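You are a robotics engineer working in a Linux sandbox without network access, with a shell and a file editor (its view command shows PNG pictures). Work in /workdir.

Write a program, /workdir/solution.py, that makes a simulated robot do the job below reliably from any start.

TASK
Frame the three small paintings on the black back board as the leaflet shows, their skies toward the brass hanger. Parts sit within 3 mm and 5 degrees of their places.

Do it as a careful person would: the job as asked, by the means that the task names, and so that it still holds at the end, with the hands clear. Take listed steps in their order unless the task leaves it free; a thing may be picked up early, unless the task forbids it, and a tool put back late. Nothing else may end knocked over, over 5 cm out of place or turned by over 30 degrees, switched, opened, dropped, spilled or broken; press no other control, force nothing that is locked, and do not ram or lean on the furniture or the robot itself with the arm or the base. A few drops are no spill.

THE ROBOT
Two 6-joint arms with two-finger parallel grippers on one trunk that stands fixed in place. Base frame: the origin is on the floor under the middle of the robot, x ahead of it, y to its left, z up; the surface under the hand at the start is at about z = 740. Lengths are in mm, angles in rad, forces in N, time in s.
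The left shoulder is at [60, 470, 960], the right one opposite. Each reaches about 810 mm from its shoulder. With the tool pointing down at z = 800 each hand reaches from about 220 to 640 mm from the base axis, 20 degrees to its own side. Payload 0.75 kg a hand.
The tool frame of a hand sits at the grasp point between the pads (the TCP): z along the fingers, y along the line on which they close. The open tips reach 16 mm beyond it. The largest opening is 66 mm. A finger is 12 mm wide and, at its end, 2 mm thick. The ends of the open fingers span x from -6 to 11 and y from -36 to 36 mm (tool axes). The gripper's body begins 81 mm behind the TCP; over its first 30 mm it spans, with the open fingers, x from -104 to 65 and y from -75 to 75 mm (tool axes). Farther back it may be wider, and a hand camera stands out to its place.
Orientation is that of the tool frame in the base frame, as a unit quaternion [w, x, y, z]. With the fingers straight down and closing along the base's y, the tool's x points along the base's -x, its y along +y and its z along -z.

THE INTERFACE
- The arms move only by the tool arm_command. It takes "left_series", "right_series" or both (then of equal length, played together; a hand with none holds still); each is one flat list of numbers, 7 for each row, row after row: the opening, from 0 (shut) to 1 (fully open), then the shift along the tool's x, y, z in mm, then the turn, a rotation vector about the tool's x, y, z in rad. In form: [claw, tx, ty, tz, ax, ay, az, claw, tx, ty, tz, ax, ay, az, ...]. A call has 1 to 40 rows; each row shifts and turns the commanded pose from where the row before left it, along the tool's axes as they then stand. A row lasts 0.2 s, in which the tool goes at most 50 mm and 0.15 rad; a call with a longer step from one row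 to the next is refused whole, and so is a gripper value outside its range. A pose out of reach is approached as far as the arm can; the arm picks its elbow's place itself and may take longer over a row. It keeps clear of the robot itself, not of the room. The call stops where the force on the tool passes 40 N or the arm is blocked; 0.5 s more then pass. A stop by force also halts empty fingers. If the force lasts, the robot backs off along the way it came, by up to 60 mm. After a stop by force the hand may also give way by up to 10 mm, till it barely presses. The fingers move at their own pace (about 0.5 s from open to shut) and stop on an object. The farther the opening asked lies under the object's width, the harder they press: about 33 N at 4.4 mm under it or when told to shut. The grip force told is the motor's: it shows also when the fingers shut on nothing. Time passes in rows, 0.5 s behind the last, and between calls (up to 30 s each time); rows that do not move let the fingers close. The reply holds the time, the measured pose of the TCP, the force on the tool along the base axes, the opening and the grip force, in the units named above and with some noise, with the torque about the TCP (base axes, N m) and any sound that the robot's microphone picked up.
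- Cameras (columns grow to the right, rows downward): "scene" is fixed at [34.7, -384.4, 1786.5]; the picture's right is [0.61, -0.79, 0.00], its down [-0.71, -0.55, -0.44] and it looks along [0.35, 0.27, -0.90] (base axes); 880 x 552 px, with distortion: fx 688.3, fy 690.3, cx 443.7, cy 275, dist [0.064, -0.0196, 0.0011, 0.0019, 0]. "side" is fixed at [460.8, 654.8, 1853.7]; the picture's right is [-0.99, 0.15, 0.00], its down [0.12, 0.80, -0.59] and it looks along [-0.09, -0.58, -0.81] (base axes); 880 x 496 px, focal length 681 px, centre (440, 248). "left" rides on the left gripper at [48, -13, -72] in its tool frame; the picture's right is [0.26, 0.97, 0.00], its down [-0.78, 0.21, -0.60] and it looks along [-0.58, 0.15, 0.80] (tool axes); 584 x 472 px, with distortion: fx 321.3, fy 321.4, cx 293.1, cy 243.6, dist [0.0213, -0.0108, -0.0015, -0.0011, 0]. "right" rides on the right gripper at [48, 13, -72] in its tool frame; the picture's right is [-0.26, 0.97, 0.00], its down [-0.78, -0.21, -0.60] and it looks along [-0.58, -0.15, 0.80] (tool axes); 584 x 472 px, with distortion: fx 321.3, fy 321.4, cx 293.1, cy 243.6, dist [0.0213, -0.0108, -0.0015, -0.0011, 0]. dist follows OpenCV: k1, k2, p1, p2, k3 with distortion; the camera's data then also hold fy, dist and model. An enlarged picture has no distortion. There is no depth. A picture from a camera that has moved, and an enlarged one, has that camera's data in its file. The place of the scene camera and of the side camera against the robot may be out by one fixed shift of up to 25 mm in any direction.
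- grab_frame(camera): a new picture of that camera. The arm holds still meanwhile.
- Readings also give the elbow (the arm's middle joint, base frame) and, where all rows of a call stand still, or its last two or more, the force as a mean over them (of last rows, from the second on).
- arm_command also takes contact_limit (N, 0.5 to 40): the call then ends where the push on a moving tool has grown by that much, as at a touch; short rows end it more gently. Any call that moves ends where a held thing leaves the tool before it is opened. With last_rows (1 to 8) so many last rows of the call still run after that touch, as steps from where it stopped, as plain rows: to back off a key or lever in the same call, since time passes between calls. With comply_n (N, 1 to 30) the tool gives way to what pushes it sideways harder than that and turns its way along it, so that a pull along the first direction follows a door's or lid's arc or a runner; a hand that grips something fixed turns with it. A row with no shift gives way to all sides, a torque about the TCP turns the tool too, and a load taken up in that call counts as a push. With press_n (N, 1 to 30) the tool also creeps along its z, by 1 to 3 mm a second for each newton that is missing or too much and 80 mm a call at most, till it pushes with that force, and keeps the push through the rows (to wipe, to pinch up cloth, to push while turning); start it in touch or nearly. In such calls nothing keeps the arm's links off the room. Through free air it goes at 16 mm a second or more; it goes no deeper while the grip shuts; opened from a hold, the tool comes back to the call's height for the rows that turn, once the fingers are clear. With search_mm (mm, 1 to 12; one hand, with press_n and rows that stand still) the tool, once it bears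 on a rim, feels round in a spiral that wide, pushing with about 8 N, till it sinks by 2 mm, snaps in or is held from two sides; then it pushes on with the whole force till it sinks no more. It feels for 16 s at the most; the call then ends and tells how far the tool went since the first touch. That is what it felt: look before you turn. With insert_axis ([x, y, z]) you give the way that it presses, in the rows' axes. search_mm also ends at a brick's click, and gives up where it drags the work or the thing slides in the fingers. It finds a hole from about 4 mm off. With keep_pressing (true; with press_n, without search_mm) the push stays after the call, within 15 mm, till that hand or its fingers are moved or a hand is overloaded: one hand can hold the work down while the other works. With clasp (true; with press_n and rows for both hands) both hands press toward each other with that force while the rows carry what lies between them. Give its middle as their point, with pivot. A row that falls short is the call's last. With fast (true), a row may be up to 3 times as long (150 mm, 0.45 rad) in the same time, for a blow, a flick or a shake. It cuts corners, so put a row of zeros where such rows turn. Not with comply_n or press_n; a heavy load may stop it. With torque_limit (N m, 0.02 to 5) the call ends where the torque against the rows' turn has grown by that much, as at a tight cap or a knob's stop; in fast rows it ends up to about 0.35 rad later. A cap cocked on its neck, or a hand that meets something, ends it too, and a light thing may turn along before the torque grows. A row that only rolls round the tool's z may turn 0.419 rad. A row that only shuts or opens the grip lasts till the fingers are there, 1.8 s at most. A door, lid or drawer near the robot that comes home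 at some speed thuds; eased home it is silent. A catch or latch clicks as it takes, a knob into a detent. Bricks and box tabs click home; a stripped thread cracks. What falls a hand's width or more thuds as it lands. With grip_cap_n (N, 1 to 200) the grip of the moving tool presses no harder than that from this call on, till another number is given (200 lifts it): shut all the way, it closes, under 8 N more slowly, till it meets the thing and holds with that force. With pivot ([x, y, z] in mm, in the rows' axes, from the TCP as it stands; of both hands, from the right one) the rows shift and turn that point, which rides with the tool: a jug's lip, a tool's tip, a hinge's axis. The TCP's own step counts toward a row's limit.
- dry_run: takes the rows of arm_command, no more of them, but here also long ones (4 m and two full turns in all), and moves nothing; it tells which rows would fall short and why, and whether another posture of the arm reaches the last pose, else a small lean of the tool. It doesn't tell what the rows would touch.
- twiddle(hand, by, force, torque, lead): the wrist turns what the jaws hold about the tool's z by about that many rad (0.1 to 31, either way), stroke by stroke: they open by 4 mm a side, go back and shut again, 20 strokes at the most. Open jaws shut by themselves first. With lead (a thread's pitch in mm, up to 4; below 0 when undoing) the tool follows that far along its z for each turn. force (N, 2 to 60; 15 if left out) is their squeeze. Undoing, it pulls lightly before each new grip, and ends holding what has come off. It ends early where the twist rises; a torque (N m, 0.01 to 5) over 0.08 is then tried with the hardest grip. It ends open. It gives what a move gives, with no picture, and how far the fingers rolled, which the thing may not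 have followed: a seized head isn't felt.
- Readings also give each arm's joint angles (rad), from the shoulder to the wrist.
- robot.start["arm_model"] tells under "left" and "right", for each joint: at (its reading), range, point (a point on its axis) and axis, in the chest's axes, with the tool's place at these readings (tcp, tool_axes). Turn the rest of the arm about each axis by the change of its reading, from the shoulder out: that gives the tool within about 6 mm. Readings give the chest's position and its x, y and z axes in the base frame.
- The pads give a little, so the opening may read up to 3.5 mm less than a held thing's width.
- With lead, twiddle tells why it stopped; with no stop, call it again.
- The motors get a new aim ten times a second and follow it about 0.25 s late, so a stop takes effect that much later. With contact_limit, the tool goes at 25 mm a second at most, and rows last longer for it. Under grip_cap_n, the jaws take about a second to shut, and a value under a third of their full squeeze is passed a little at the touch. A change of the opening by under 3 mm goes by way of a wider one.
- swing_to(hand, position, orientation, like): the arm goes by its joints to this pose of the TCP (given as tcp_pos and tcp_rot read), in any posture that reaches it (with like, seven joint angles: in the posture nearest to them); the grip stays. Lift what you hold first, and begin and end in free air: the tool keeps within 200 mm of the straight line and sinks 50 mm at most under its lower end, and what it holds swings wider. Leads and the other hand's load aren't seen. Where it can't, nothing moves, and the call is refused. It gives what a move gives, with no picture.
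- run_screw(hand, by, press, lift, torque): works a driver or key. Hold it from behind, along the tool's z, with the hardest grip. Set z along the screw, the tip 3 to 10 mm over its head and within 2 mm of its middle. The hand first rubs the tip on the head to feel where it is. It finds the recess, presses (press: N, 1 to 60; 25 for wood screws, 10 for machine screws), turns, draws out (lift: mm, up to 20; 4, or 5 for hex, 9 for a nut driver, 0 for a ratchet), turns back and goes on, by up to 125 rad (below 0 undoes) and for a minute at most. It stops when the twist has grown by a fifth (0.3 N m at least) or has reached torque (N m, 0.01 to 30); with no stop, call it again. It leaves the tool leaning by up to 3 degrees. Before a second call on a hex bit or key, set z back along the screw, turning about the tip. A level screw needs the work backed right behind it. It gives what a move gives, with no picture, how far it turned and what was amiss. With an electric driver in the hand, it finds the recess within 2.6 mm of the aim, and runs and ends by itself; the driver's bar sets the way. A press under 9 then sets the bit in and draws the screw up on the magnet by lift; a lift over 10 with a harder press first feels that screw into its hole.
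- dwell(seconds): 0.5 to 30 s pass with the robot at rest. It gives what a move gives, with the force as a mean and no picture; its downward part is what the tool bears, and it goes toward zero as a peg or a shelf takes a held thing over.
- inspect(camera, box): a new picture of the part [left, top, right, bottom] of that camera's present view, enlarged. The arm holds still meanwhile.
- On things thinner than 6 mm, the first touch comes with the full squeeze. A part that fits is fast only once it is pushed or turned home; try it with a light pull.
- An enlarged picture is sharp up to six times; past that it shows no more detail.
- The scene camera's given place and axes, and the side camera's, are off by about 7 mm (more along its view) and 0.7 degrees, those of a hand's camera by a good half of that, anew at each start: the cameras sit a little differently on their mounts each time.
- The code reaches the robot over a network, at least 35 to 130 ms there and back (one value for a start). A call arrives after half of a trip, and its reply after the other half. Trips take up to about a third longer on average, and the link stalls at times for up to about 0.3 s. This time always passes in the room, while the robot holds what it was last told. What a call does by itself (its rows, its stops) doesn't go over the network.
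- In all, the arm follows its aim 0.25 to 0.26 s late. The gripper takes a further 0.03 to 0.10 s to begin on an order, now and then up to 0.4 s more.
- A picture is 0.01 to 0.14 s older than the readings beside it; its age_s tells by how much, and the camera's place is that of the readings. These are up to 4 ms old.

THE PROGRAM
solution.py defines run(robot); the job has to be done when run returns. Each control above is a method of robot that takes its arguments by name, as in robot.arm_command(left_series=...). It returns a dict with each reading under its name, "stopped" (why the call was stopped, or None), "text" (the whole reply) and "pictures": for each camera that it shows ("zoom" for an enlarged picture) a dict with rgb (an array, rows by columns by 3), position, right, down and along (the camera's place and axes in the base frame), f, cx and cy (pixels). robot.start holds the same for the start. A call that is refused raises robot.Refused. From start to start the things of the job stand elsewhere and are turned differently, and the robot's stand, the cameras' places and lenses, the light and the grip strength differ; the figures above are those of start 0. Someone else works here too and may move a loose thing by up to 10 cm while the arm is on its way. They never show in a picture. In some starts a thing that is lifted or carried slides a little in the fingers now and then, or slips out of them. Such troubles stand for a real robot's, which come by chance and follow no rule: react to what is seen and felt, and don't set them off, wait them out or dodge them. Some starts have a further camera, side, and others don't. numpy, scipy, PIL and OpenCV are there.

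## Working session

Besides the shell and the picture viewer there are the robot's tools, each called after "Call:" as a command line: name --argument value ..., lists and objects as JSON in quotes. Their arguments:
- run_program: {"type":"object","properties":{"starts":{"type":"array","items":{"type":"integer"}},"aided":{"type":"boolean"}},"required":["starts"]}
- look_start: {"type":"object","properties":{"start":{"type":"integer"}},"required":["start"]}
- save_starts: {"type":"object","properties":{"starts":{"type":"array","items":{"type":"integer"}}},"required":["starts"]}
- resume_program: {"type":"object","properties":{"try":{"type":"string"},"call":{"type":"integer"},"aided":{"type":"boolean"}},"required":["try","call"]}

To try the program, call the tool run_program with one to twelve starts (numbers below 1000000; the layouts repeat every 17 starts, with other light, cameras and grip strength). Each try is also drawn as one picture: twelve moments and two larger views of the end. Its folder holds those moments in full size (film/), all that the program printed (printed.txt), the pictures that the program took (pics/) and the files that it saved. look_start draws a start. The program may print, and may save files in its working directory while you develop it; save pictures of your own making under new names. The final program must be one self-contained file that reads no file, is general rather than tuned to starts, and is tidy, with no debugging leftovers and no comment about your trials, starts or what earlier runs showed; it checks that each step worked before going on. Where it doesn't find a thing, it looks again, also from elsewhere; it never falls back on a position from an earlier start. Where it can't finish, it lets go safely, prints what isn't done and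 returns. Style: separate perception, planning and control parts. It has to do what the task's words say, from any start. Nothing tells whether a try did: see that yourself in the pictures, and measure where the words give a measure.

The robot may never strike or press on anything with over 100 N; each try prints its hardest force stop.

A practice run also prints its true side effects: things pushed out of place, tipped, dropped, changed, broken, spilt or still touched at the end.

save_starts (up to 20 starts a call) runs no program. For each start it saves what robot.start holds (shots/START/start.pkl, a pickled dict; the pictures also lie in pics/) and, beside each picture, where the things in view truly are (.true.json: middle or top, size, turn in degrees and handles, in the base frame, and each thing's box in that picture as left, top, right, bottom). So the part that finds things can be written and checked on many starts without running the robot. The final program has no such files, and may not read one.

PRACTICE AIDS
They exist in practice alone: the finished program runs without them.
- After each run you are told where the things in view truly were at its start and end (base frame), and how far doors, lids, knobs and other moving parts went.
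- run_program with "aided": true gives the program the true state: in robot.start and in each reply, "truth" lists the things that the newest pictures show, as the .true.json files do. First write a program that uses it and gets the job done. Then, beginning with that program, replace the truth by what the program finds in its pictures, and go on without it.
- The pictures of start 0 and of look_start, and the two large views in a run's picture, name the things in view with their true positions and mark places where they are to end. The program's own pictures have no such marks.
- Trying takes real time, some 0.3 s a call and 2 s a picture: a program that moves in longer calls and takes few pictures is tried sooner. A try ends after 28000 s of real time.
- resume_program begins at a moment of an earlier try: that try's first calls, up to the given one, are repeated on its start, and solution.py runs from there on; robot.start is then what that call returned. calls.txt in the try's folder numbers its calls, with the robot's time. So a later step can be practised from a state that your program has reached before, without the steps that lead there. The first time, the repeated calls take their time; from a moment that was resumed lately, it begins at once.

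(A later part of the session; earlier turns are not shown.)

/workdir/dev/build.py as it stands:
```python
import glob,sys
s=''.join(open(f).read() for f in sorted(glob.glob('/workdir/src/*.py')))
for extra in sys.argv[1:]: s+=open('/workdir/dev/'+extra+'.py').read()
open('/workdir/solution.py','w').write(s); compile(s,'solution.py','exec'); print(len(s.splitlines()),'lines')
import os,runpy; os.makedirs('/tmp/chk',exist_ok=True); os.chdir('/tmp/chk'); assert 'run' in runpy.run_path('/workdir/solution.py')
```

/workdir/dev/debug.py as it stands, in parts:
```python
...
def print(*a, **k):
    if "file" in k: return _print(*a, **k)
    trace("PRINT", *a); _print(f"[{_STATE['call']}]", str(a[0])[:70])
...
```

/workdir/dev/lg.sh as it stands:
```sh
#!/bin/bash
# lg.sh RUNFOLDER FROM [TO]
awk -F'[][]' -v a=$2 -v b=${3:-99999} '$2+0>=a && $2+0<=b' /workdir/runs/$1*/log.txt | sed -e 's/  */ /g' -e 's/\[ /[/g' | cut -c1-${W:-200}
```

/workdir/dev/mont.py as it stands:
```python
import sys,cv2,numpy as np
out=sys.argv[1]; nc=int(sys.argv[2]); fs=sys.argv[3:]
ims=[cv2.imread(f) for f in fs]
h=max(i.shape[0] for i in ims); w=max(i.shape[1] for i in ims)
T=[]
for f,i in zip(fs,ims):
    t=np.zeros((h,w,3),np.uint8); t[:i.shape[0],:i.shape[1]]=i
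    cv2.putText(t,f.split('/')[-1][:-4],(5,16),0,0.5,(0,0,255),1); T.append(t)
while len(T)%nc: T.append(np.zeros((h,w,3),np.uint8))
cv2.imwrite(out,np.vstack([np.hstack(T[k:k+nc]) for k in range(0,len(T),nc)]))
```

View /tmp/m.png

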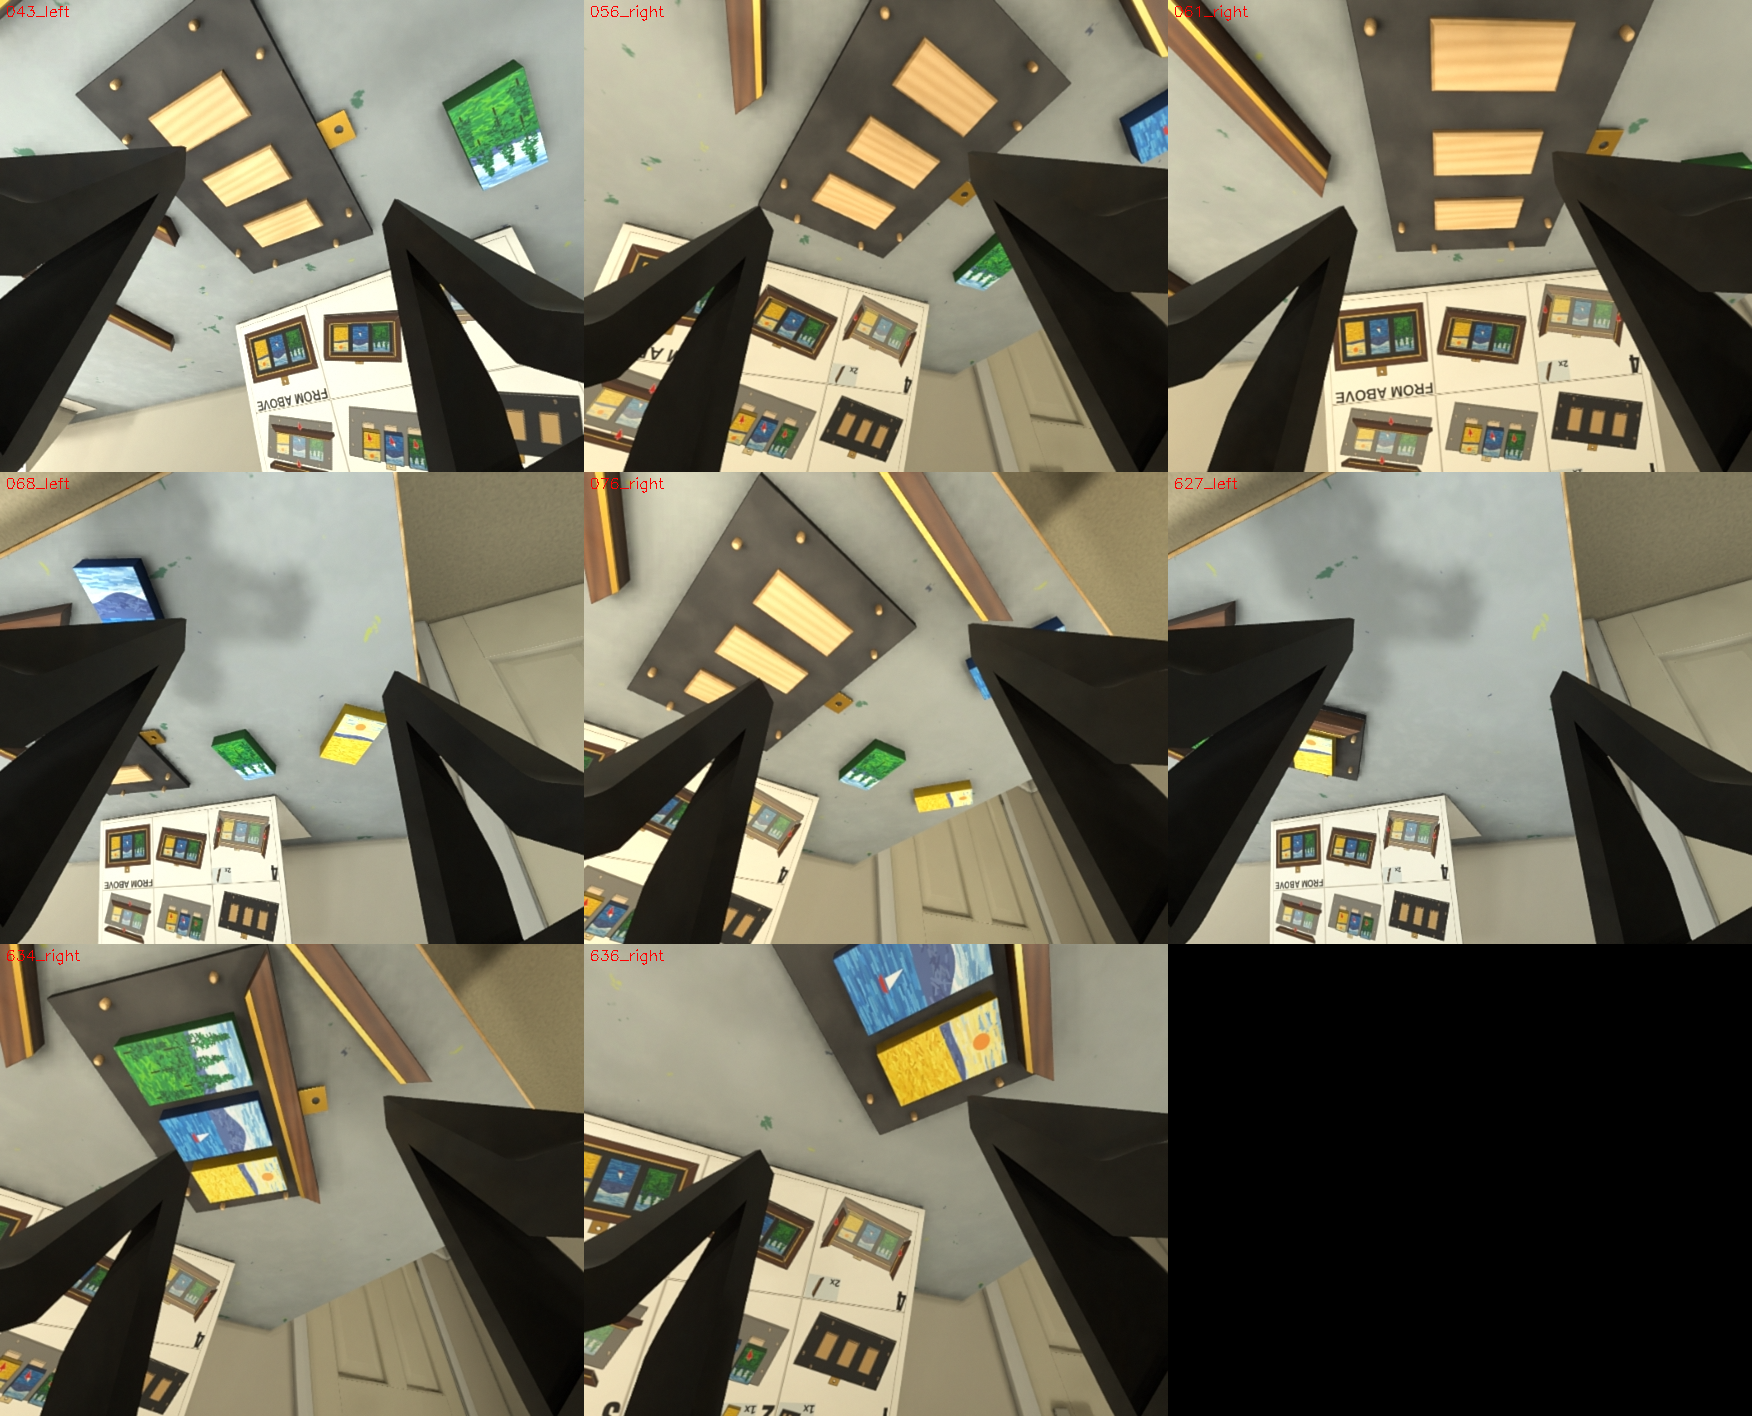

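```bash
cd /workdir/runs/037_start80/pics; ls | grep png | sed -n '75,190p' | tr '\n' ' '; python3 - <<'EOF'
import json,glob
for f in sorted(glob.glob('*_*.json'))[80:185]:
    if 'left' in f or 'right' in f:
        d=json.load(open(f)); d=d.get('camera',d); print(f,[round(v) for v in d['position']],[round(v,2) for v in d['along']])
EOF
```

```text
385_zoom.png 386_zoom.png 387_zoom.png 388_zoom.png 391_left.png 393_left.png 413_scene.png 414_zoom.png 415_zoom.png 416_zoom.png 417_zoom.png 420_left.png 422_left.png 442_scene.png 443_zoom.png 444_zoom.png 445_zoom.png 446_zoom.png 449_left.png 451_left.png 475_scene.png 476_zoom.png 477_zoom.png 478_zoom.png 479_zoom.png 482_left.png 484_left.png 507_scene.png 508_zoom.png 509_zoom.png 510_zoom.png 511_zoom.png 514_left.png 516_left.png 542_scene.png 543_zoom.png 544_zoom.png 545_zoom.png 546_zoom.png 549_left.png 551_left.png 576_scene.png 577_zoom.png 578_zoom.png 579_zoom.png 580_zoom.png 583_left.png 585_left.png 606_scene.png 607_zoom.png 608_zoom.png 609_zoom.png 610_zoom.png 613_left.png 615_left.png 636_scene.png 637_zoom.png 638_zoom.png 639_zoom.png 640_zoom.png 643_left.png 645_left.png 668_scene.png 669_zoom.png 670_zoom.png 671_zoom.png 672_zoom.png 674_right.png 676_right.png 706_scene.png 707_zoom.png 708_zoom.png 709_zoom.png 710_zoom.png 713_left.png 715_left.png 732_left.png 736_left.png 739_left.png 749_left.png 761_left.png 766_left.png 771_right.png 773_right.png 784_right.png 789_right.png 792_right.png 804_right.png 822_right.png 827_right.png 829_right.png 831_right.png 843_right.png 847_right.png 850_right.png 853_right.png 879_right.png 884_right.png 889_scene.png 890_zoom.png 420_left.json [241, 3, 958] [0.18, -0.57, -0.8]
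422_left.json [241, 1, 878] [0.19, -0.57, -0.8]
449_left.json [272, -117, 962] [-0.18, 0.42, -0.89]
451_left.json [273, -116, 884] [-0.18, 0.42, -0.89]
482_left.json [239, -28, 945] [0.19, -0.69, -0.69]
484_left.json [243, -29, 867] [0.19, -0.7, -0.69]
514_left.json [270, -85, 957] [-0.18, 0.57, -0.8]
516_left.json [273, -88, 877] [-0.19, 0.57, -0.8]
549_left.json [274, -111, 955] [-0.19, 0.57, -0.8]
551_left.json [271, -110, 876] [-0.19, 0.57, -0.8]
583_left.json [242, -21, 957] [0.19, -0.57, -0.8]
585_left.json [240, -21, 876] [0.18, -0.57, -0.8]
613_left.json [242, 2, 958] [0.19, -0.57, -0.8]
615_left.json [240, 1, 878] [0.19, -0.57, -0.8]
643_left.json [271, -88, 956] [-0.18, 0.57, -0.8]
645_left.json [273, -86, 876] [-0.19, 0.57, -0.8]
674_right.json [263, -51, 959] [-0.09, -0.46, -0.89]
676_right.json [265, -52, 878] [-0.08, -0.46, -0.88]
713_left.json [272, -120, 958] [-0.19, 0.57, -0.8]
715_left.json [273, -132, 876] [-0.19, 0.57, -0.8]
732_left.json [280, -130, 843] [-0.19, 0.55, -0.81]
736_left.json [337, -2, 924] [0.56, 0.17, -0.81]
739_left.json [338, 34, 880] [0.56, 0.16, -0.81]
749_left.json [339, 36, 868] [0.57, 0.16, -0.81]
761_left.json [338, 37, 853] [0.56, 0.16, -0.81]
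766_left.json [335, 35, 937] [0.57, 0.17, -0.8]
771_right.json [400, -181, 950] [0.59, 0.11, -0.8]
773_right.json [400, -182, 872] [0.6, 0.13, -0.79]
784_right.json [399, -185, 834] [0.59, 0.12, -0.79]
789_right.json [328, 23, 913] [-0.08, -0.6, -0.79]
792_right.json [286, 23, 872] [-0.07, -0.6, -0.8]
804_right.json [286, 22, 859] [-0.06, -0.59, -0.81]
822_right.json [290, 20, 845] [-0.06, -0.58, -0.81]
827_right.json [291, 23, 935] [-0.08, -0.6, -0.8]
829_right.json [325, -280, 966] [-0.13, -0.21, -0.97]
831_right.json [323, -277, 883] [-0.14, -0.21, -0.97]
843_right.json [323, -276, 845] [-0.14, -0.23, -0.96]
847_right.json [498, -19, 921] [-0.09, -0.25, -0.96]
850_right.json [539, -16, 881] [-0.09, -0.25, -0.96]
853_right.json [537, -18, 871] [-0.1, -0.26, -0.96]
879_right.json [533, -19, 853] [-0.1, -0.26, -0.96]
884_right.json [532, -22, 935] [-0.12, -0.23, -0.96]
```

```bash
cd /workdir/runs/037_start80/pics; python3 /workdir/dev/mont.py /tmp/m.png 3 414_zoom.png 420_left.png 422_left.png 443_zoom.png 449_left.png 451_left.png 707_zoom.png 715_left.png 732_left.png; python3 -c "
import cv2; i=cv2.imread('/tmp/m.png'); cv2.imwrite('/tmp/m.png',cv2.resize(i,None,fx=0.7,fy=0.7,interpolation=cv2.INTER_AREA))"
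```

```text
(no output)
```

View /tmp/m.png

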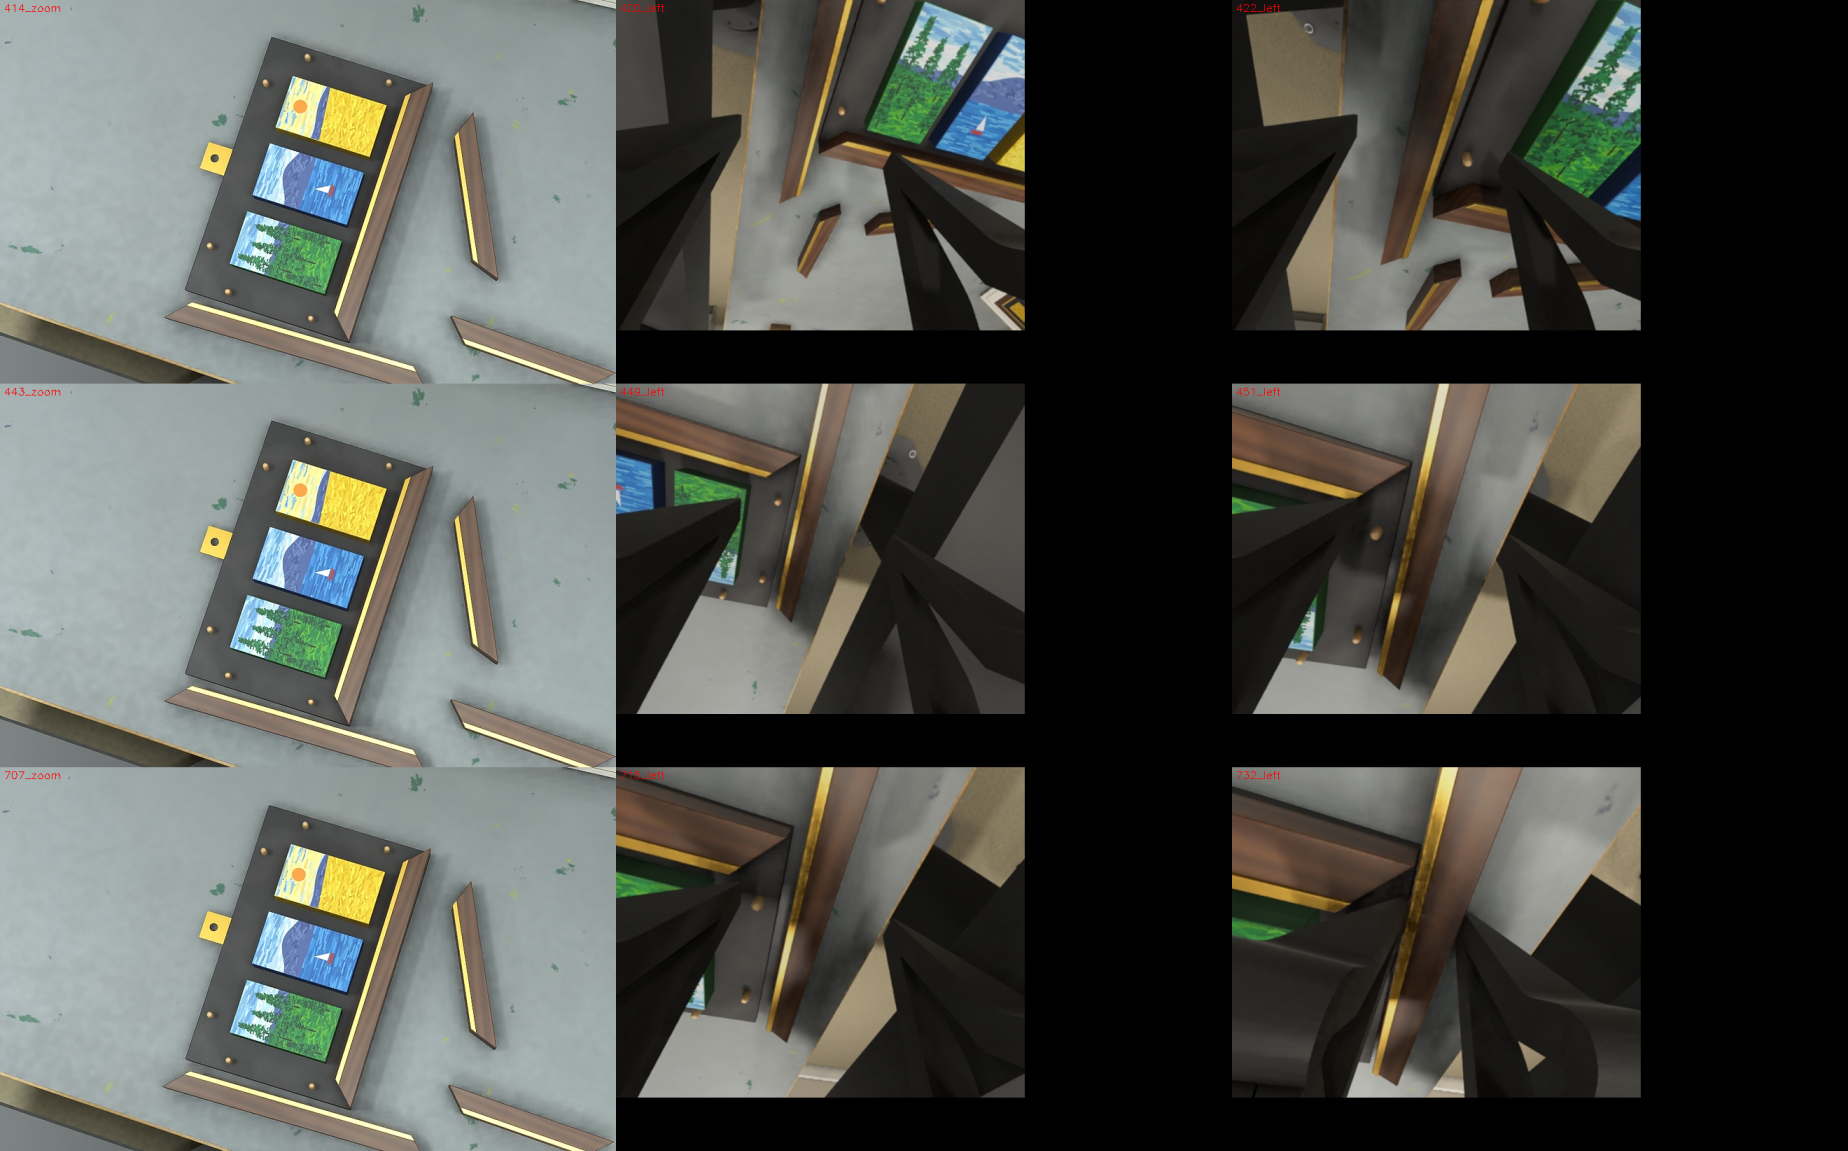

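```bash
cd /workdir/runs/037_start86/pics; ls | grep png | grep -v zoom | sed -n '44,85p' | tr '\n' ' '; echo; cd ../../037_start87/pics;  ls | grep png | grep -v zoom | sed -n '40,95p' | tr '\n' ' '
```

```text
266_right.png 268_right.png 276_scene.png 294_side.png 299_right.png 301_right.png 317_right.png 320_right.png 336_scene.png 344_right.png 346_right.png 358_right.png 363_right.png 366_right.png 372_right.png 380_right.png 385_right.png 389_right.png 391_right.png 407_right.png 411_right.png 415_right.png 423_right.png 435_right.png 438_right.png 441_right.png 447_right.png 463_right.png 466_right.png 469_right.png 474_right.png 489_right.png 493_right.png 514_scene.png 526_side.png 534_left.png 536_left.png 541_right.png 543_right.png 545_right.png 547_right.png 549_right.png 
244_right.png 246_right.png 262_right.png 267_right.png 270_right.png 277_right.png 303_right.png 308_right.png 312_right.png 314_right.png 328_right.png 334_right.png 337_right.png 342_right.png 363_right.png 368_right.png 370_right.png 372_right.png 386_right.png 390_right.png 393_right.png 399_right.png 413_right.png 418_right.png 420_right.png 422_right.png 430_scene.png 434_right.png 450_scene.png 454_left.png 456_left.png 475_scene.png 480_left.png 482_left.png 495_left.png 500_left.png 503_left.png 507_left.png 522_left.png 527_left.png 532_scene.png 
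```

```bash
cd /workdir/runs/037_start86/pics; python3 /workdir/dev/mont.py /tmp/m.png 4 {407,411,415,423,435,438,441,447,463,466,489,493}_right.png ../../037_start87/pics/{434_right,454_left,456_left,482_left}.png; python3 -c "
import cv2; i=cv2.imread('/tmp/m.png'); cv2.imwrite('/tmp/m.png',cv2.resize(i,None,fx=0.8,fy=0.8,interpolation=cv2.INTER_AREA))"
```

```text
(no output)
```

View /tmp/m.png

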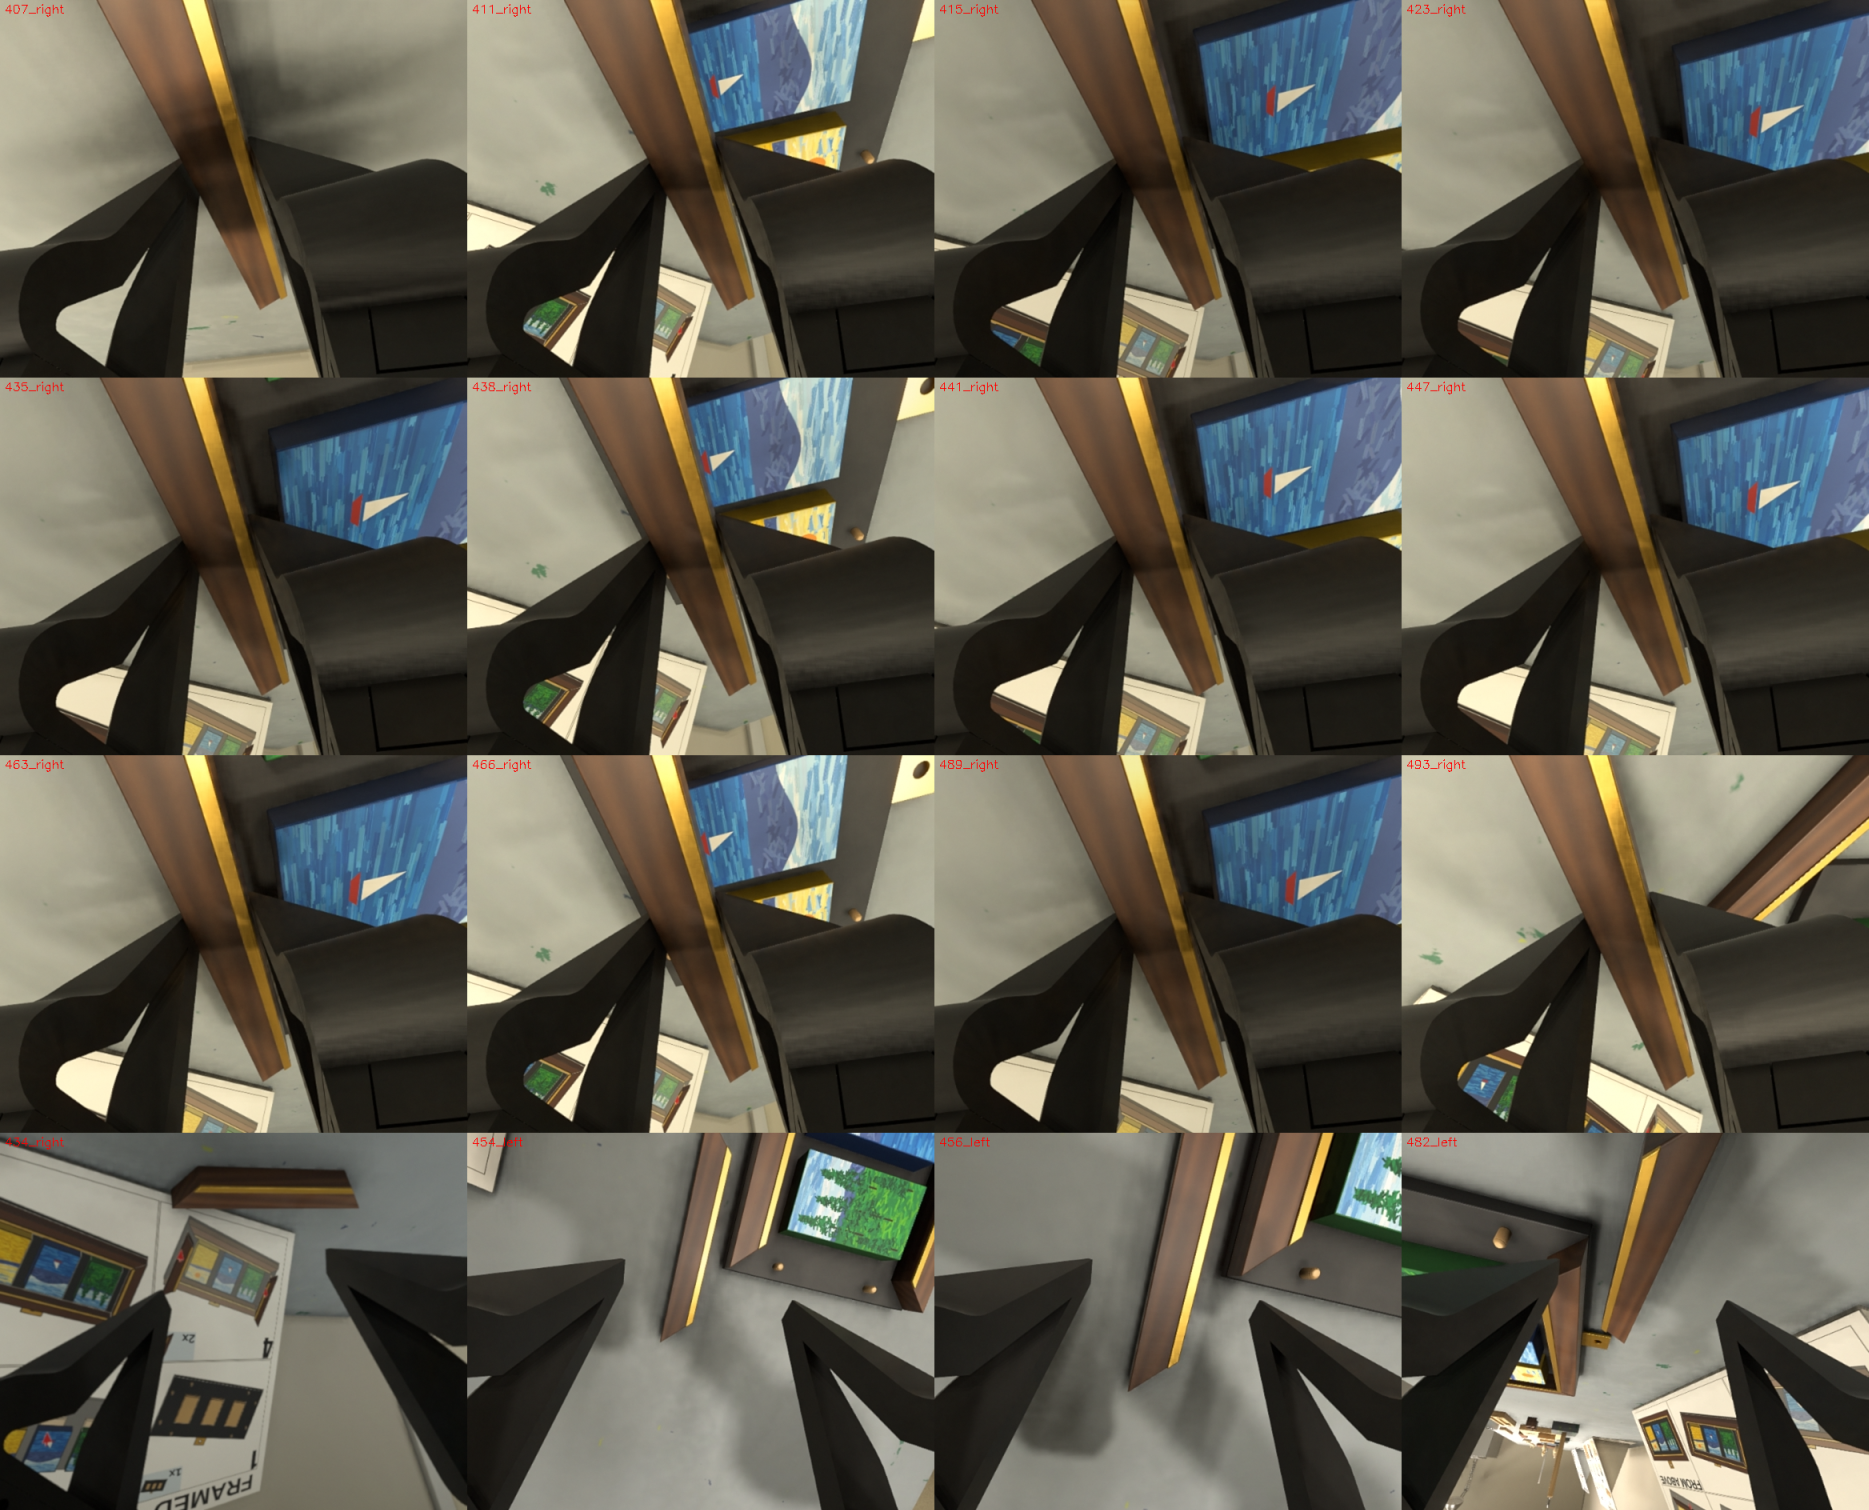

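```bash
cd /workdir; python3 dev/build.py debug
```

```text
2221 lines
```

Call:
run_program --starts '[86]' --aided true

```text
start 86: the program ran to its end; ended at 1122 s after 680 calls; force stops 0; side effects: none; picture: runs/038_start86/film.png
truly, at the start (base frame, mm): back board middle [498.0, -74.0, 750.0], turned -5.0 degrees; forest painting middle [579.0, 124.0, 749.0], turned -86.0 degrees; lake painting middle [332.0, 124.0, 749.0], turned 72.0 degrees; field painting middle [575.0, 284.0, 749.0], turned 54.0 degrees; long frame moulding middle [298.0, -64.0, 751.0], turned -99.0 degrees; long frame moulding middle [585.0, -449.0, 751.0], turned 2.0 degrees; short frame moulding middle [442.0, -237.0, 751.0], turned 17.0 degrees; short frame moulding middle [368.0, -341.0, 751.0], turned -10.0 degrees
truly, at the end (base frame, mm): back board middle [458.0, -56.0, 750.0], turned 52.0 degrees; forest painting middle [426.0, -119.0, 760.0], turned 52.0 degrees; lake painting middle [468.0, -63.0, 760.0], turned 52.0 degrees; field painting middle [511.0, -8.0, 760.0], turned 52.0 degrees; long frame moulding middle [301.0, -65.0, 751.0], turned -96.0 degrees; long frame moulding middle [411.0, -19.0, 762.0], turned -128.0 degrees; short frame moulding middle [442.0, -237.0, 751.0], turned 17.0 degrees; short frame moulding middle [368.0, -341.0, 751.0], turned -10.0 degrees; grooved ledge middle [385.0, -765.0, 748.0], turned -88.0 degrees; square collar middle [475.0, -700.0, 753.0], turned -97.0 degrees; square collar middle [475.0, -765.0, 753.0], turned -83.0 degrees
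[234] Setback: the forest painting is not where it was seen.
[279] Setback: the forest painting is not in the hand as it was.
[517] Setback: the long moulding does not go into its place.
[680] Not done, these parts are not in place: long moulding (not found), sho
```

```bash
cd /workdir; W=150 dev/lg.sh 038_start86 0 | grep -E "MOVE|PRINT|STOPPED"; W=420 dev/lg.sh 038_start86 375 520 | grep -vE "  mv " | cut -c1-420
```

```text
[71] MOVE back board right lean 0 off -70 cost 19.0 (array([460., -40.]), np.float64(60.0))
[95] MOVE field painting left lean -18 off 11 cost 4.6 place
[146] MOVE lake painting left lean -25 off 12 cost 5.3 place
[185] MOVE forest painting left lean 18 off -5 cost 8.4 (array([340., 65.]), np.float64(45.0))
[224] MOVE forest painting right lean 10 off -4 cost 3.5 place
[234] PRINT Setback: the forest painting is not where it was seen.
[261] MOVE forest painting right lean -10 off 1 cost 3.4 place
[279] PRINT Setback: the forest painting is not in the hand as it was.
[305] MOVE forest painting right lean 0 off 3 cost 3.5 place
[353] MOVE long moulding right lean -10 off 1 cost 3.5 place
[517] PRINT Setback: the long moulding does not go into its place.
[577] MOVE long moulding right lean 0 off 19 cost 3.2 place
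[680] PRINT Not done, these parts are not in place: long moulding (not found), short moulding, short moulding
[375] mv r n2 to [504. -77. 841.] miss [1.1 -1.3 -1.2] dq [1 -45 -2 15 40 3] e [0.2 -1.4 7.2 -10.2 -9.1 -2.1]
[376] fit right back sup 0.94 wk 0.89 n 116 lk 0.83 v 0.23 d [1.2 -0.13 -0.57 -0.28 -0.37 -0.19]
[376] surprise 5 sd [0.46 0.42 0.14 0.04 0.04 0.07] err [1.3 0.8 0. -0. 0. 0.1]
[376] fit right long * sup 0.88 wk 0.88 n 130 lk 0.76 v 0.53 d [0.2 0.09 0.49 -2.12 0.13 -0.06]
[376] surprise 37 sd [2.6 0.16 0.37 0.25 0.37 0.14] err [5.2 0. 1.4 -3.1 0.3 0.4]
[377] mv r n3 to [532. -101. 806.] miss [1.6 -3. -2.2] dq [-81 81 -39 74 -33 -98] e [-2.8 -1.5 10.8 -9.1 -12. 5.1]
[378] mv r n2 to [532. -101. 797.] miss [0.2 2.6 1. ] dq [3 15 -5 10 -7 -6] e [3.8 -2.8 3.3 -1.8 -11.6 -2.4]
[379] fit right back sup 0.96 wk 0.82 n 79 lk 0.83 v 0.14 d [-0.24 0.48 0.42 0.7 0.02 0.72]
[379] surprise 7 sd [0.46 0.42 0.14 0.04 0.04 0.07] err [1.4 0.7 0. 0. -0. 0.1]
[379] fit right long * sup 0.82 wk 0.82 n 110 lk 0.74 v 0.53 d [0.55 -0.02 -0. -0.09 0.08 -0.03]
[379] surprise 0 sd [1.98 0.13 0.28 0.22 0.27 0.1 ] err [5.3 -0.2 2.8 -0.4 -0.5 0.3]
[386] creep True 7 z 767.0 2.8,1.6,10.8/3 1.4,2.4,8.2/1 1.1,2.6,7.0/4 0.1,1.3,6.7/3 -0.6,1.1,5.4/3 -0.9,0.0,3.2/3 0.0,-0.4,1.2/4 1.8,-1.3,0.6/4
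[387] fit right back sup 0.79 wk 0.53 n 67 lk 0.85 v 0.12 d [-0.03 1.94 0.16 0.01 -0.14 0.33]
[387] fit right back sup 0.80 wk 0.53 n 66 lk 0.86 v 0.12 d [-0.07 2.1 0.11 0.65 -0.09 0.65]
[387] surprise 25 sd [0.45 0.41 0.14 0.04 0.04 0.07] err [1.4 0.7 0. 0. -0. 0.1]
[387] fit right long * sup 0.83 wk 0.83 n 111 lk 0.78 v 0.54 d [0.26 -0.02 0.02 -0.08 0.06 -0.02]
[387] surprise 0 sd [1.67 0.12 0.24 0.21 0.23 0.08] err [5.8 -1.2 2. -0.2 -0.3 0.3]
[411] creep False 24 z 751.0 2.9,-2.1,16.0/3 1.6,-2.5,14.9/2 -0.9,-1.9,10.3/1 -0.8,-1.8,10.3/1 -0.7,-1.8,10.4/1 -0.6,-1.9,10.3/2 -0.4,-1.9,10.3/-1 -0.3,-1.9,10.4/-1 1.9,3.7,10.5/2 1.9,3.7,10.5/2 2.0,3.7,10.4/2 2.1,3.8,10.5/2 2.4,3.6,10.4/2 2.5,3.7,10.5/2 2.4,3.7,10.5/3 2.4,3.7,10.4/3 2.3,3.7,10.4/2 1.9,3.6,10.5/4 1.2,3.6,10.4/7 -0.5,2.9,10.5/15 -0.5,2.9,10.5/15 -0.8,1.0,10.5/-0 -2.1,-4.3,10.3/-11 -2.0,-4.5,10.3/-10 -
[421] creep False 10 z 751.0 -3.9,-4.6,10.2/-10 -3.8,-4.7,10.2/-10 -3.1,-4.7,10.5/-10 -2.4,-5.2,10.4/-11 -2.3,-5.3,10.4/-11 -2.3,-5.3,10.4/-11 -2.3,-5.3,10.4/-10 -0.7,-4.8,10.3/-2 -0.7,-4.9,10.3/-2 -0.7,-4.8,10.3/-2 -0.6,-4.8,10.3/-2
[427] creep False 6 z 751.0 3.4,-4.8,10.3/-2 3.4,-4.8,10.3/-2 3.4,-4.8,10.3/-2 2.8,-4.1,10.4/-2 1.5,-2.3,10.4/-2 1.4,-2.1,10.4/-2 -0.2,0.1,10.2/-2
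[437] creep False 10 z 751.0 -2.2,-1.4,10.2/-2 -2.4,-0.9,10.3/-5 -1.2,7.0,10.7/5 -0.7,7.2,10.6/5 -0.1,7.5,10.4/7 0.1,7.5,10.4/7 0.1,7.5,10.4/7 0.1,7.5,10.4/8 1.3,7.2,10.1/12 1.4,7.2,10.1/12 1.4,7.2,10.2/12
[447] creep False 10 z 751.0 1.4,10.2,10.2/12 1.4,10.2,10.2/12 1.5,9.9,10.2/5 1.5,9.6,10.2/3 1.6,9.5,10.2/1 1.6,9.3,10.2/0 1.5,8.5,10.1/-7 1.7,5.9,10.2/-8 1.7,5.9,10.2/-10 1.7,5.8,10.2/-10 1.7,5.8,10.2/-9
[448] pushed 4 [526.5 -100.3 780.9]
[449] fit right back sup 0.98 wk 0.98 n 93 lk 0.81 v 0.14 d [0.21 -0.9 0.49 -0.15 0.11 -0.11]
[449] surprise 3 sd [0.45 0.41 0.13 0.04 0.04 0.07] err [1.4 0.7 0. 0. -0. 0.1]
[449] fit right long * sup 0.83 wk 0.83 n 113 lk 0.79 v 0.54 d [-0.19 0.02 0.6 -0.38 0.87 -0.07]
[449] surprise 25 sd [1.47 0.11 0.21 0.2 0.2 0.07] err [6.2 0.5 -0.3 -0.2 -0.3 0.7]
[450] mv r n2 to [526. -99. 810.] miss [-1.7 -3. -4. ] dq [0 -47 -14 -2 60 5] e [-1.1 2.9 6.3 -4.3 4.6 6.2]
[451] mv r n3 to [503. -80. 841.] miss [-3.8 1.4 -0.2] dq [53 -65 8 -4 46 45] e [7.7 -6.1 11.6 -5.7 -2.9 5.9]
[452] fit right back sup 0.94 wk 0.91 n 148 lk 0.81 v 0.26 d [0.87 -0.34 -0.54 -0.13 -0.13 -0.18]
[452] surprise 4 sd [0.45 0.41 0.13 0.04 0.04 0.07] err [1.5 0.7 0. 0. -0. 0.1]
[452] fit right long * sup 0.86 wk 0.86 n 129 lk 0.75 v 0.54 d [-1.77 -0.14 0.16 -0.61 -0.47 -0.01]
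[452] surprise 1 sd [2.12 0.15 0.35 0.25 0.31 0.12] err [4.6 0.6 1.3 -0.8 -0.2 0.4]
[453] mv r n3 to [533. -100. 806.] miss [-1.2 -2.1 -2.2] dq [-73 109 -89 27 -9 -78] e [-1.4 -7.7 22.8 -0.2 -15.4 2.8]
[454] mv r n2 to [533. -100. 797.] miss [0.2 1.5 -0.4] dq [1 21 -17 1 -3 -5] e [0.2 2.7 -3.1 5.5 -3. -2.8]
[455] fit right back sup 0.88 wk 0.63 n 85 lk 0.85 v 0.14 d [-0.05 1.53 0.19 0.38 0.02 0.52]
[455] surprise 11 sd [0.44 0.41 0.13 0.04 0.04 0.07] err [1.5 0.7 0. 0. -0. 0.1]
[455] fit right long * sup 0.82 wk 0.83 n 113 lk 0.74 v 0.54 d [0.24 -0. 0.36 -0.13 0.23 -0.02]
[455] surprise 1 sd [1.72 0.12 0.26 0.22 0.24 0.09] err [4.8 -1.4 1.6 0. -0.3 0. ]
[461] creep True 6 z 767.0 2.7,-0.4,9.6/-2 2.1,-0.4,9.3/0 -0.3,0.2,5.1/2 0.7,-0.1,5.3/-0 1.4,-0.2,5.1/-0 -0.5,0.3,1.8/4 -0.7,0.6,0.6/6
[462] fit right back sup 0.91 wk 0.72 n 81 lk 0.84 v 0.14 d [0. 0.6 -0.1 0.5 -0.01 0.28]
[462] surprise 2 sd [0.44 0.41 0.13 0.04 0.04 0.07] err [1.5 0.7 0. 0. -0. 0.1]
[462] fit right long * sup 0.82 wk 0.82 n 112 lk 0.79 v 0.54 d [0.14 -0.01 0.19 -0.08 0.14 -0.01]
[462] surprise 1 sd [1.49 0.11 0.22 0.21 0.21 0.07] err [4.7 -0.8 0.6 0. 0.3 0.4]
[476] creep False 14 z 751.0 -0.2,0.7,16.6/5 0.8,0.1,16.5/5 0.4,0.1,14.6/4 -0.3,0.2,12.2/5 -0.7,0.4,10.5/5 1.2,-0.0,10.3/5 1.9,-0.4,9.6/9 1.8,-0.5,8.6/9 1.7,-0.5,7.6/9 1.6,-0.4,7.3/7 1.7,-0.4,6.8/7 1.6,-0.3,6.7/9 1.5,-0.3,6.7/9 0.4,0.2,6.8/7 -0.1,0.3,6.8/7
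[482] creep False 6 z 751.0 -2.1,0.3,6.8/7 -2.1,0.3,6.7/9 -2.0,0.3,6.6/9 -1.8,0.3,6.3/9 -1.6,0.3,6.4/7 -1.2,0.3,6.2/8 -0.6,-0.1,5.8/8
[483] pushed 4 [532.9 -99.9 776.1]
[484] fit right back sup 0.81 wk 0.48 n 67 lk 0.86 v 0.12 d [-0.87 1.4 -0.26 0.55 -0.22 0.34]
[484] fit right back sup 0.81 wk 0.46 n 68 lk 0.85 v 0.12 d [-0.9 1.53 -0.4 0.83 -0.18 0.6 ]
[484] surprise 12 sd [0.44 0.41 0.13 0.04 0.04 0.07] err [2.8 0.6 0. 0. -0. 0.1]
[484] fit right long * sup 0.78 wk 0.17 n 112 lk 0.78 v 0.53 d [-3.61 -0.08 0.7 -0.35 -1.06 -0.21]
[484] fit right long * sup 0.84 wk 0.84 n 127 lk 0.79 v 0.53 d [-0.14 -0.02 1.33 -0.52 -2.1 0.04]
[484] surprise 162 sd [2.52 0.2 0.39 0.41 0.36 0.13] err [5.4 -1.8 7.1 -0.9 -2.1 -0.4]
[485] mv r n2 to [534. -99. 806.] miss [1. 0.7 -2.6] dq [0 -45 -16 -3 61 6] e [-0.5 12.1 -15.1 1. 5.7 1. ]
[486] mv r n3 to [504. -79. 839.] miss [-1.5 2.4 -4.8] dq [60 -68 7 -11 94 79] e [5.9 6.7 3.3 -3.5 -11.3 2.6]
[487] fit right back sup 0.93 wk 0.91 n 145 lk 0.83 v 0.25 d [-1.14 -1.1 -0.3 -0.2 -0.06 -0.77]
[487] surprise 32 sd [0.44 0.41 0.13 0.04 0.04 0.07] err [4.4 0.4 0. 0. -0. 1.1]
[487] fit right long * sup 0.85 wk 0.85 n 135 lk 0.77 v 0.53 d [-1.03 -0.05 -0.49 0.14 -0.83 0.02]
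[487] surprise 0 sd [2.16 0.15 0.36 0.25 0.33 0.12] err [5.8 0.5 3.1 0. -0.9 0.7]
[488] mv r n3 to [533. -100. 804.] miss [0.7 -4.5 1.2] dq [-66 98 -90 4 10 -58] e [-8.5 -7.4 10.1 5.7 3.7 -3.1]
[489] mv r n2 to [533. -100. 795.] miss [0.1 2.7 2.4] dq [9 20 -5 -5 -22 1] e [4.6 3.6 -15.3 -3.8 9.3 2.8]
[490] fit right back sup 0.94 wk 0.85 n 70 lk 0.86 v 0.14 d [-1.19 0.07 0.26 0.17 -0.11 -0.23]
[490] surprise 10 sd [0.43 0.41 0.13 0.04 0.04 0.07] err [4.2 0.5 0. 0. -0. 1.1]
[490] fit right long * sup 0.85 wk 0.85 n 125 lk 0.75 v 0.54 d [0.3 0.01 0.39 -0.11 0.27 -0.01]
[490] surprise 2 sd [1.68 0.12 0.27 0.23 0.25 0.09] err [6.3 0. 1. -0.4 0.1 0.4]
[497] creep True 7 z 767.0 4.0,1.8,12.0/5 4.2,1.3,12.0/6 1.6,1.4,8.0/7 -0.5,0.7,5.5/7 -0.7,0.7,4.7/7 0.1,-0.3,4.8/7 0.0,-0.1,1.3/7 -0.1,-0.3,0.1/7
[498] fit right back sup 0.82 wk 0.52 n 70 lk 0.88 v 0.13 d [-0.34 2.11 0.28 0.27 -0.05 -0.08]
[498] fit right back sup 0.82 wk 0.52 n 70 lk 0.87 v 0.12 d [-0.34 2.29 0.17 0.9 0.01 0.14]
[498] surprise 31 sd [0.43 0.41 0.13 0.04 0.04 0.07] err [4.2 0.5 0. 0. -0. 1.1]
[498] fit right long * sup 0.83 wk 0.83 n 122 lk 0.80 v 0.54 d [0.38 -0.01 0.19 -0.06 0.18 -0.02]
[498] surprise 1 sd [1.43 0.11 0.22 0.22 0.21 0.07] err [6.6 -2.1 0.7 -0.5 0.4 0.4]
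[514] creep False 16 z 751.0 1.3,-1.3,15.7/6 0.3,-1.7,14.2/4 -0.6,-1.4,12.4/4 -1.0,-1.5,11.4/4 -1.1,-1.4,11.1/4 -1.1,-1.2,11.0/1 0.6,-0.2,10.5/5 1.1,-0.3,10.2/7 1.1,-0.3,10.1/6 1.0,-0.5,10.0/6 1.1,-0.3,10.1/7 1.1,-0.3,10.1/7 1.0,-0.3,10.0/7 -0.5,-0.5,7.6/7 -0.5,-0.5,7.3/7 -0.2,-0.2,6.6/7 -0.1,-0.2,6.6/7
[515] pushed 4 [532.6 -100.3 775.8]
[516] fit right back sup 0.84 wk 0.56 n 71 lk 0.87 v 0.12 d [-0.63 0.8 -0.2 0.9 -0.09 0.22]
[516] fit right back sup 0.84 wk 0.55 n 73 lk 0.87 v 0.12 d [-0.72 0.85 0.08 0.94 -0.15 0.28]
[516] surprise 8 sd [0.43 0.41 0.13 0.04 0.04 0.07] err [4.1 0.5 0. 0. -0. 1.1]
[516] fit right long * sup 0.82 wk 0.17 n 124 lk 0.78 v 0.53 d [-3.25 -0.08 -0.07 0.08 -1.27 -0.22]
[516] fit right long * sup 0.84 wk 0.84 n 123 lk 0.80 v 0.52 d [1.08 0.06 0.5 0.26 -2.42 0.05]
[516] surprise 210 sd [2.38 0.18 0.39 0.31 0.38 0.13] err [7.6 -1.6 7.4 -0.5 -2.1 0.5]
[517] mv r n2 to [533. -100. 806.] miss [-2.8 -1.9 -5.6] dq [0 -42 -21 -2 62 4] e [0.6 -0.4 19.3 -0.5 -9.1 -0.2]
[517] PRINT Setback: the long moulding does not go into its place.
[518] mv r n2 to [531. -101. 813.] miss [-2.4 -1.9 -1.9] dq [1 19 -83 -4 90 6] e [1.1 -5.4 16.4 -3.6 -1.7 2.7]
[519] mv r n9 to [541. -285. 813.] miss [-3.9 0.1 0.9] dq [-317 -297 569 53 -239 -600] e [-0.8 -15.4 26.5 11.4 -15.2 -2.5]
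[520] fit right long * sup 0.85 wk 0.85 n 138 lk 0.77 v 0.52 d [-0.96 0.01 -0.07 0.09 -0.78 0.04]
[520] surprise 0 sd [2.07 0.15 0.36 0.25 0.34 0.12] err [4.9 -0.7 4.6 0.2 -1.3 0.3]
```

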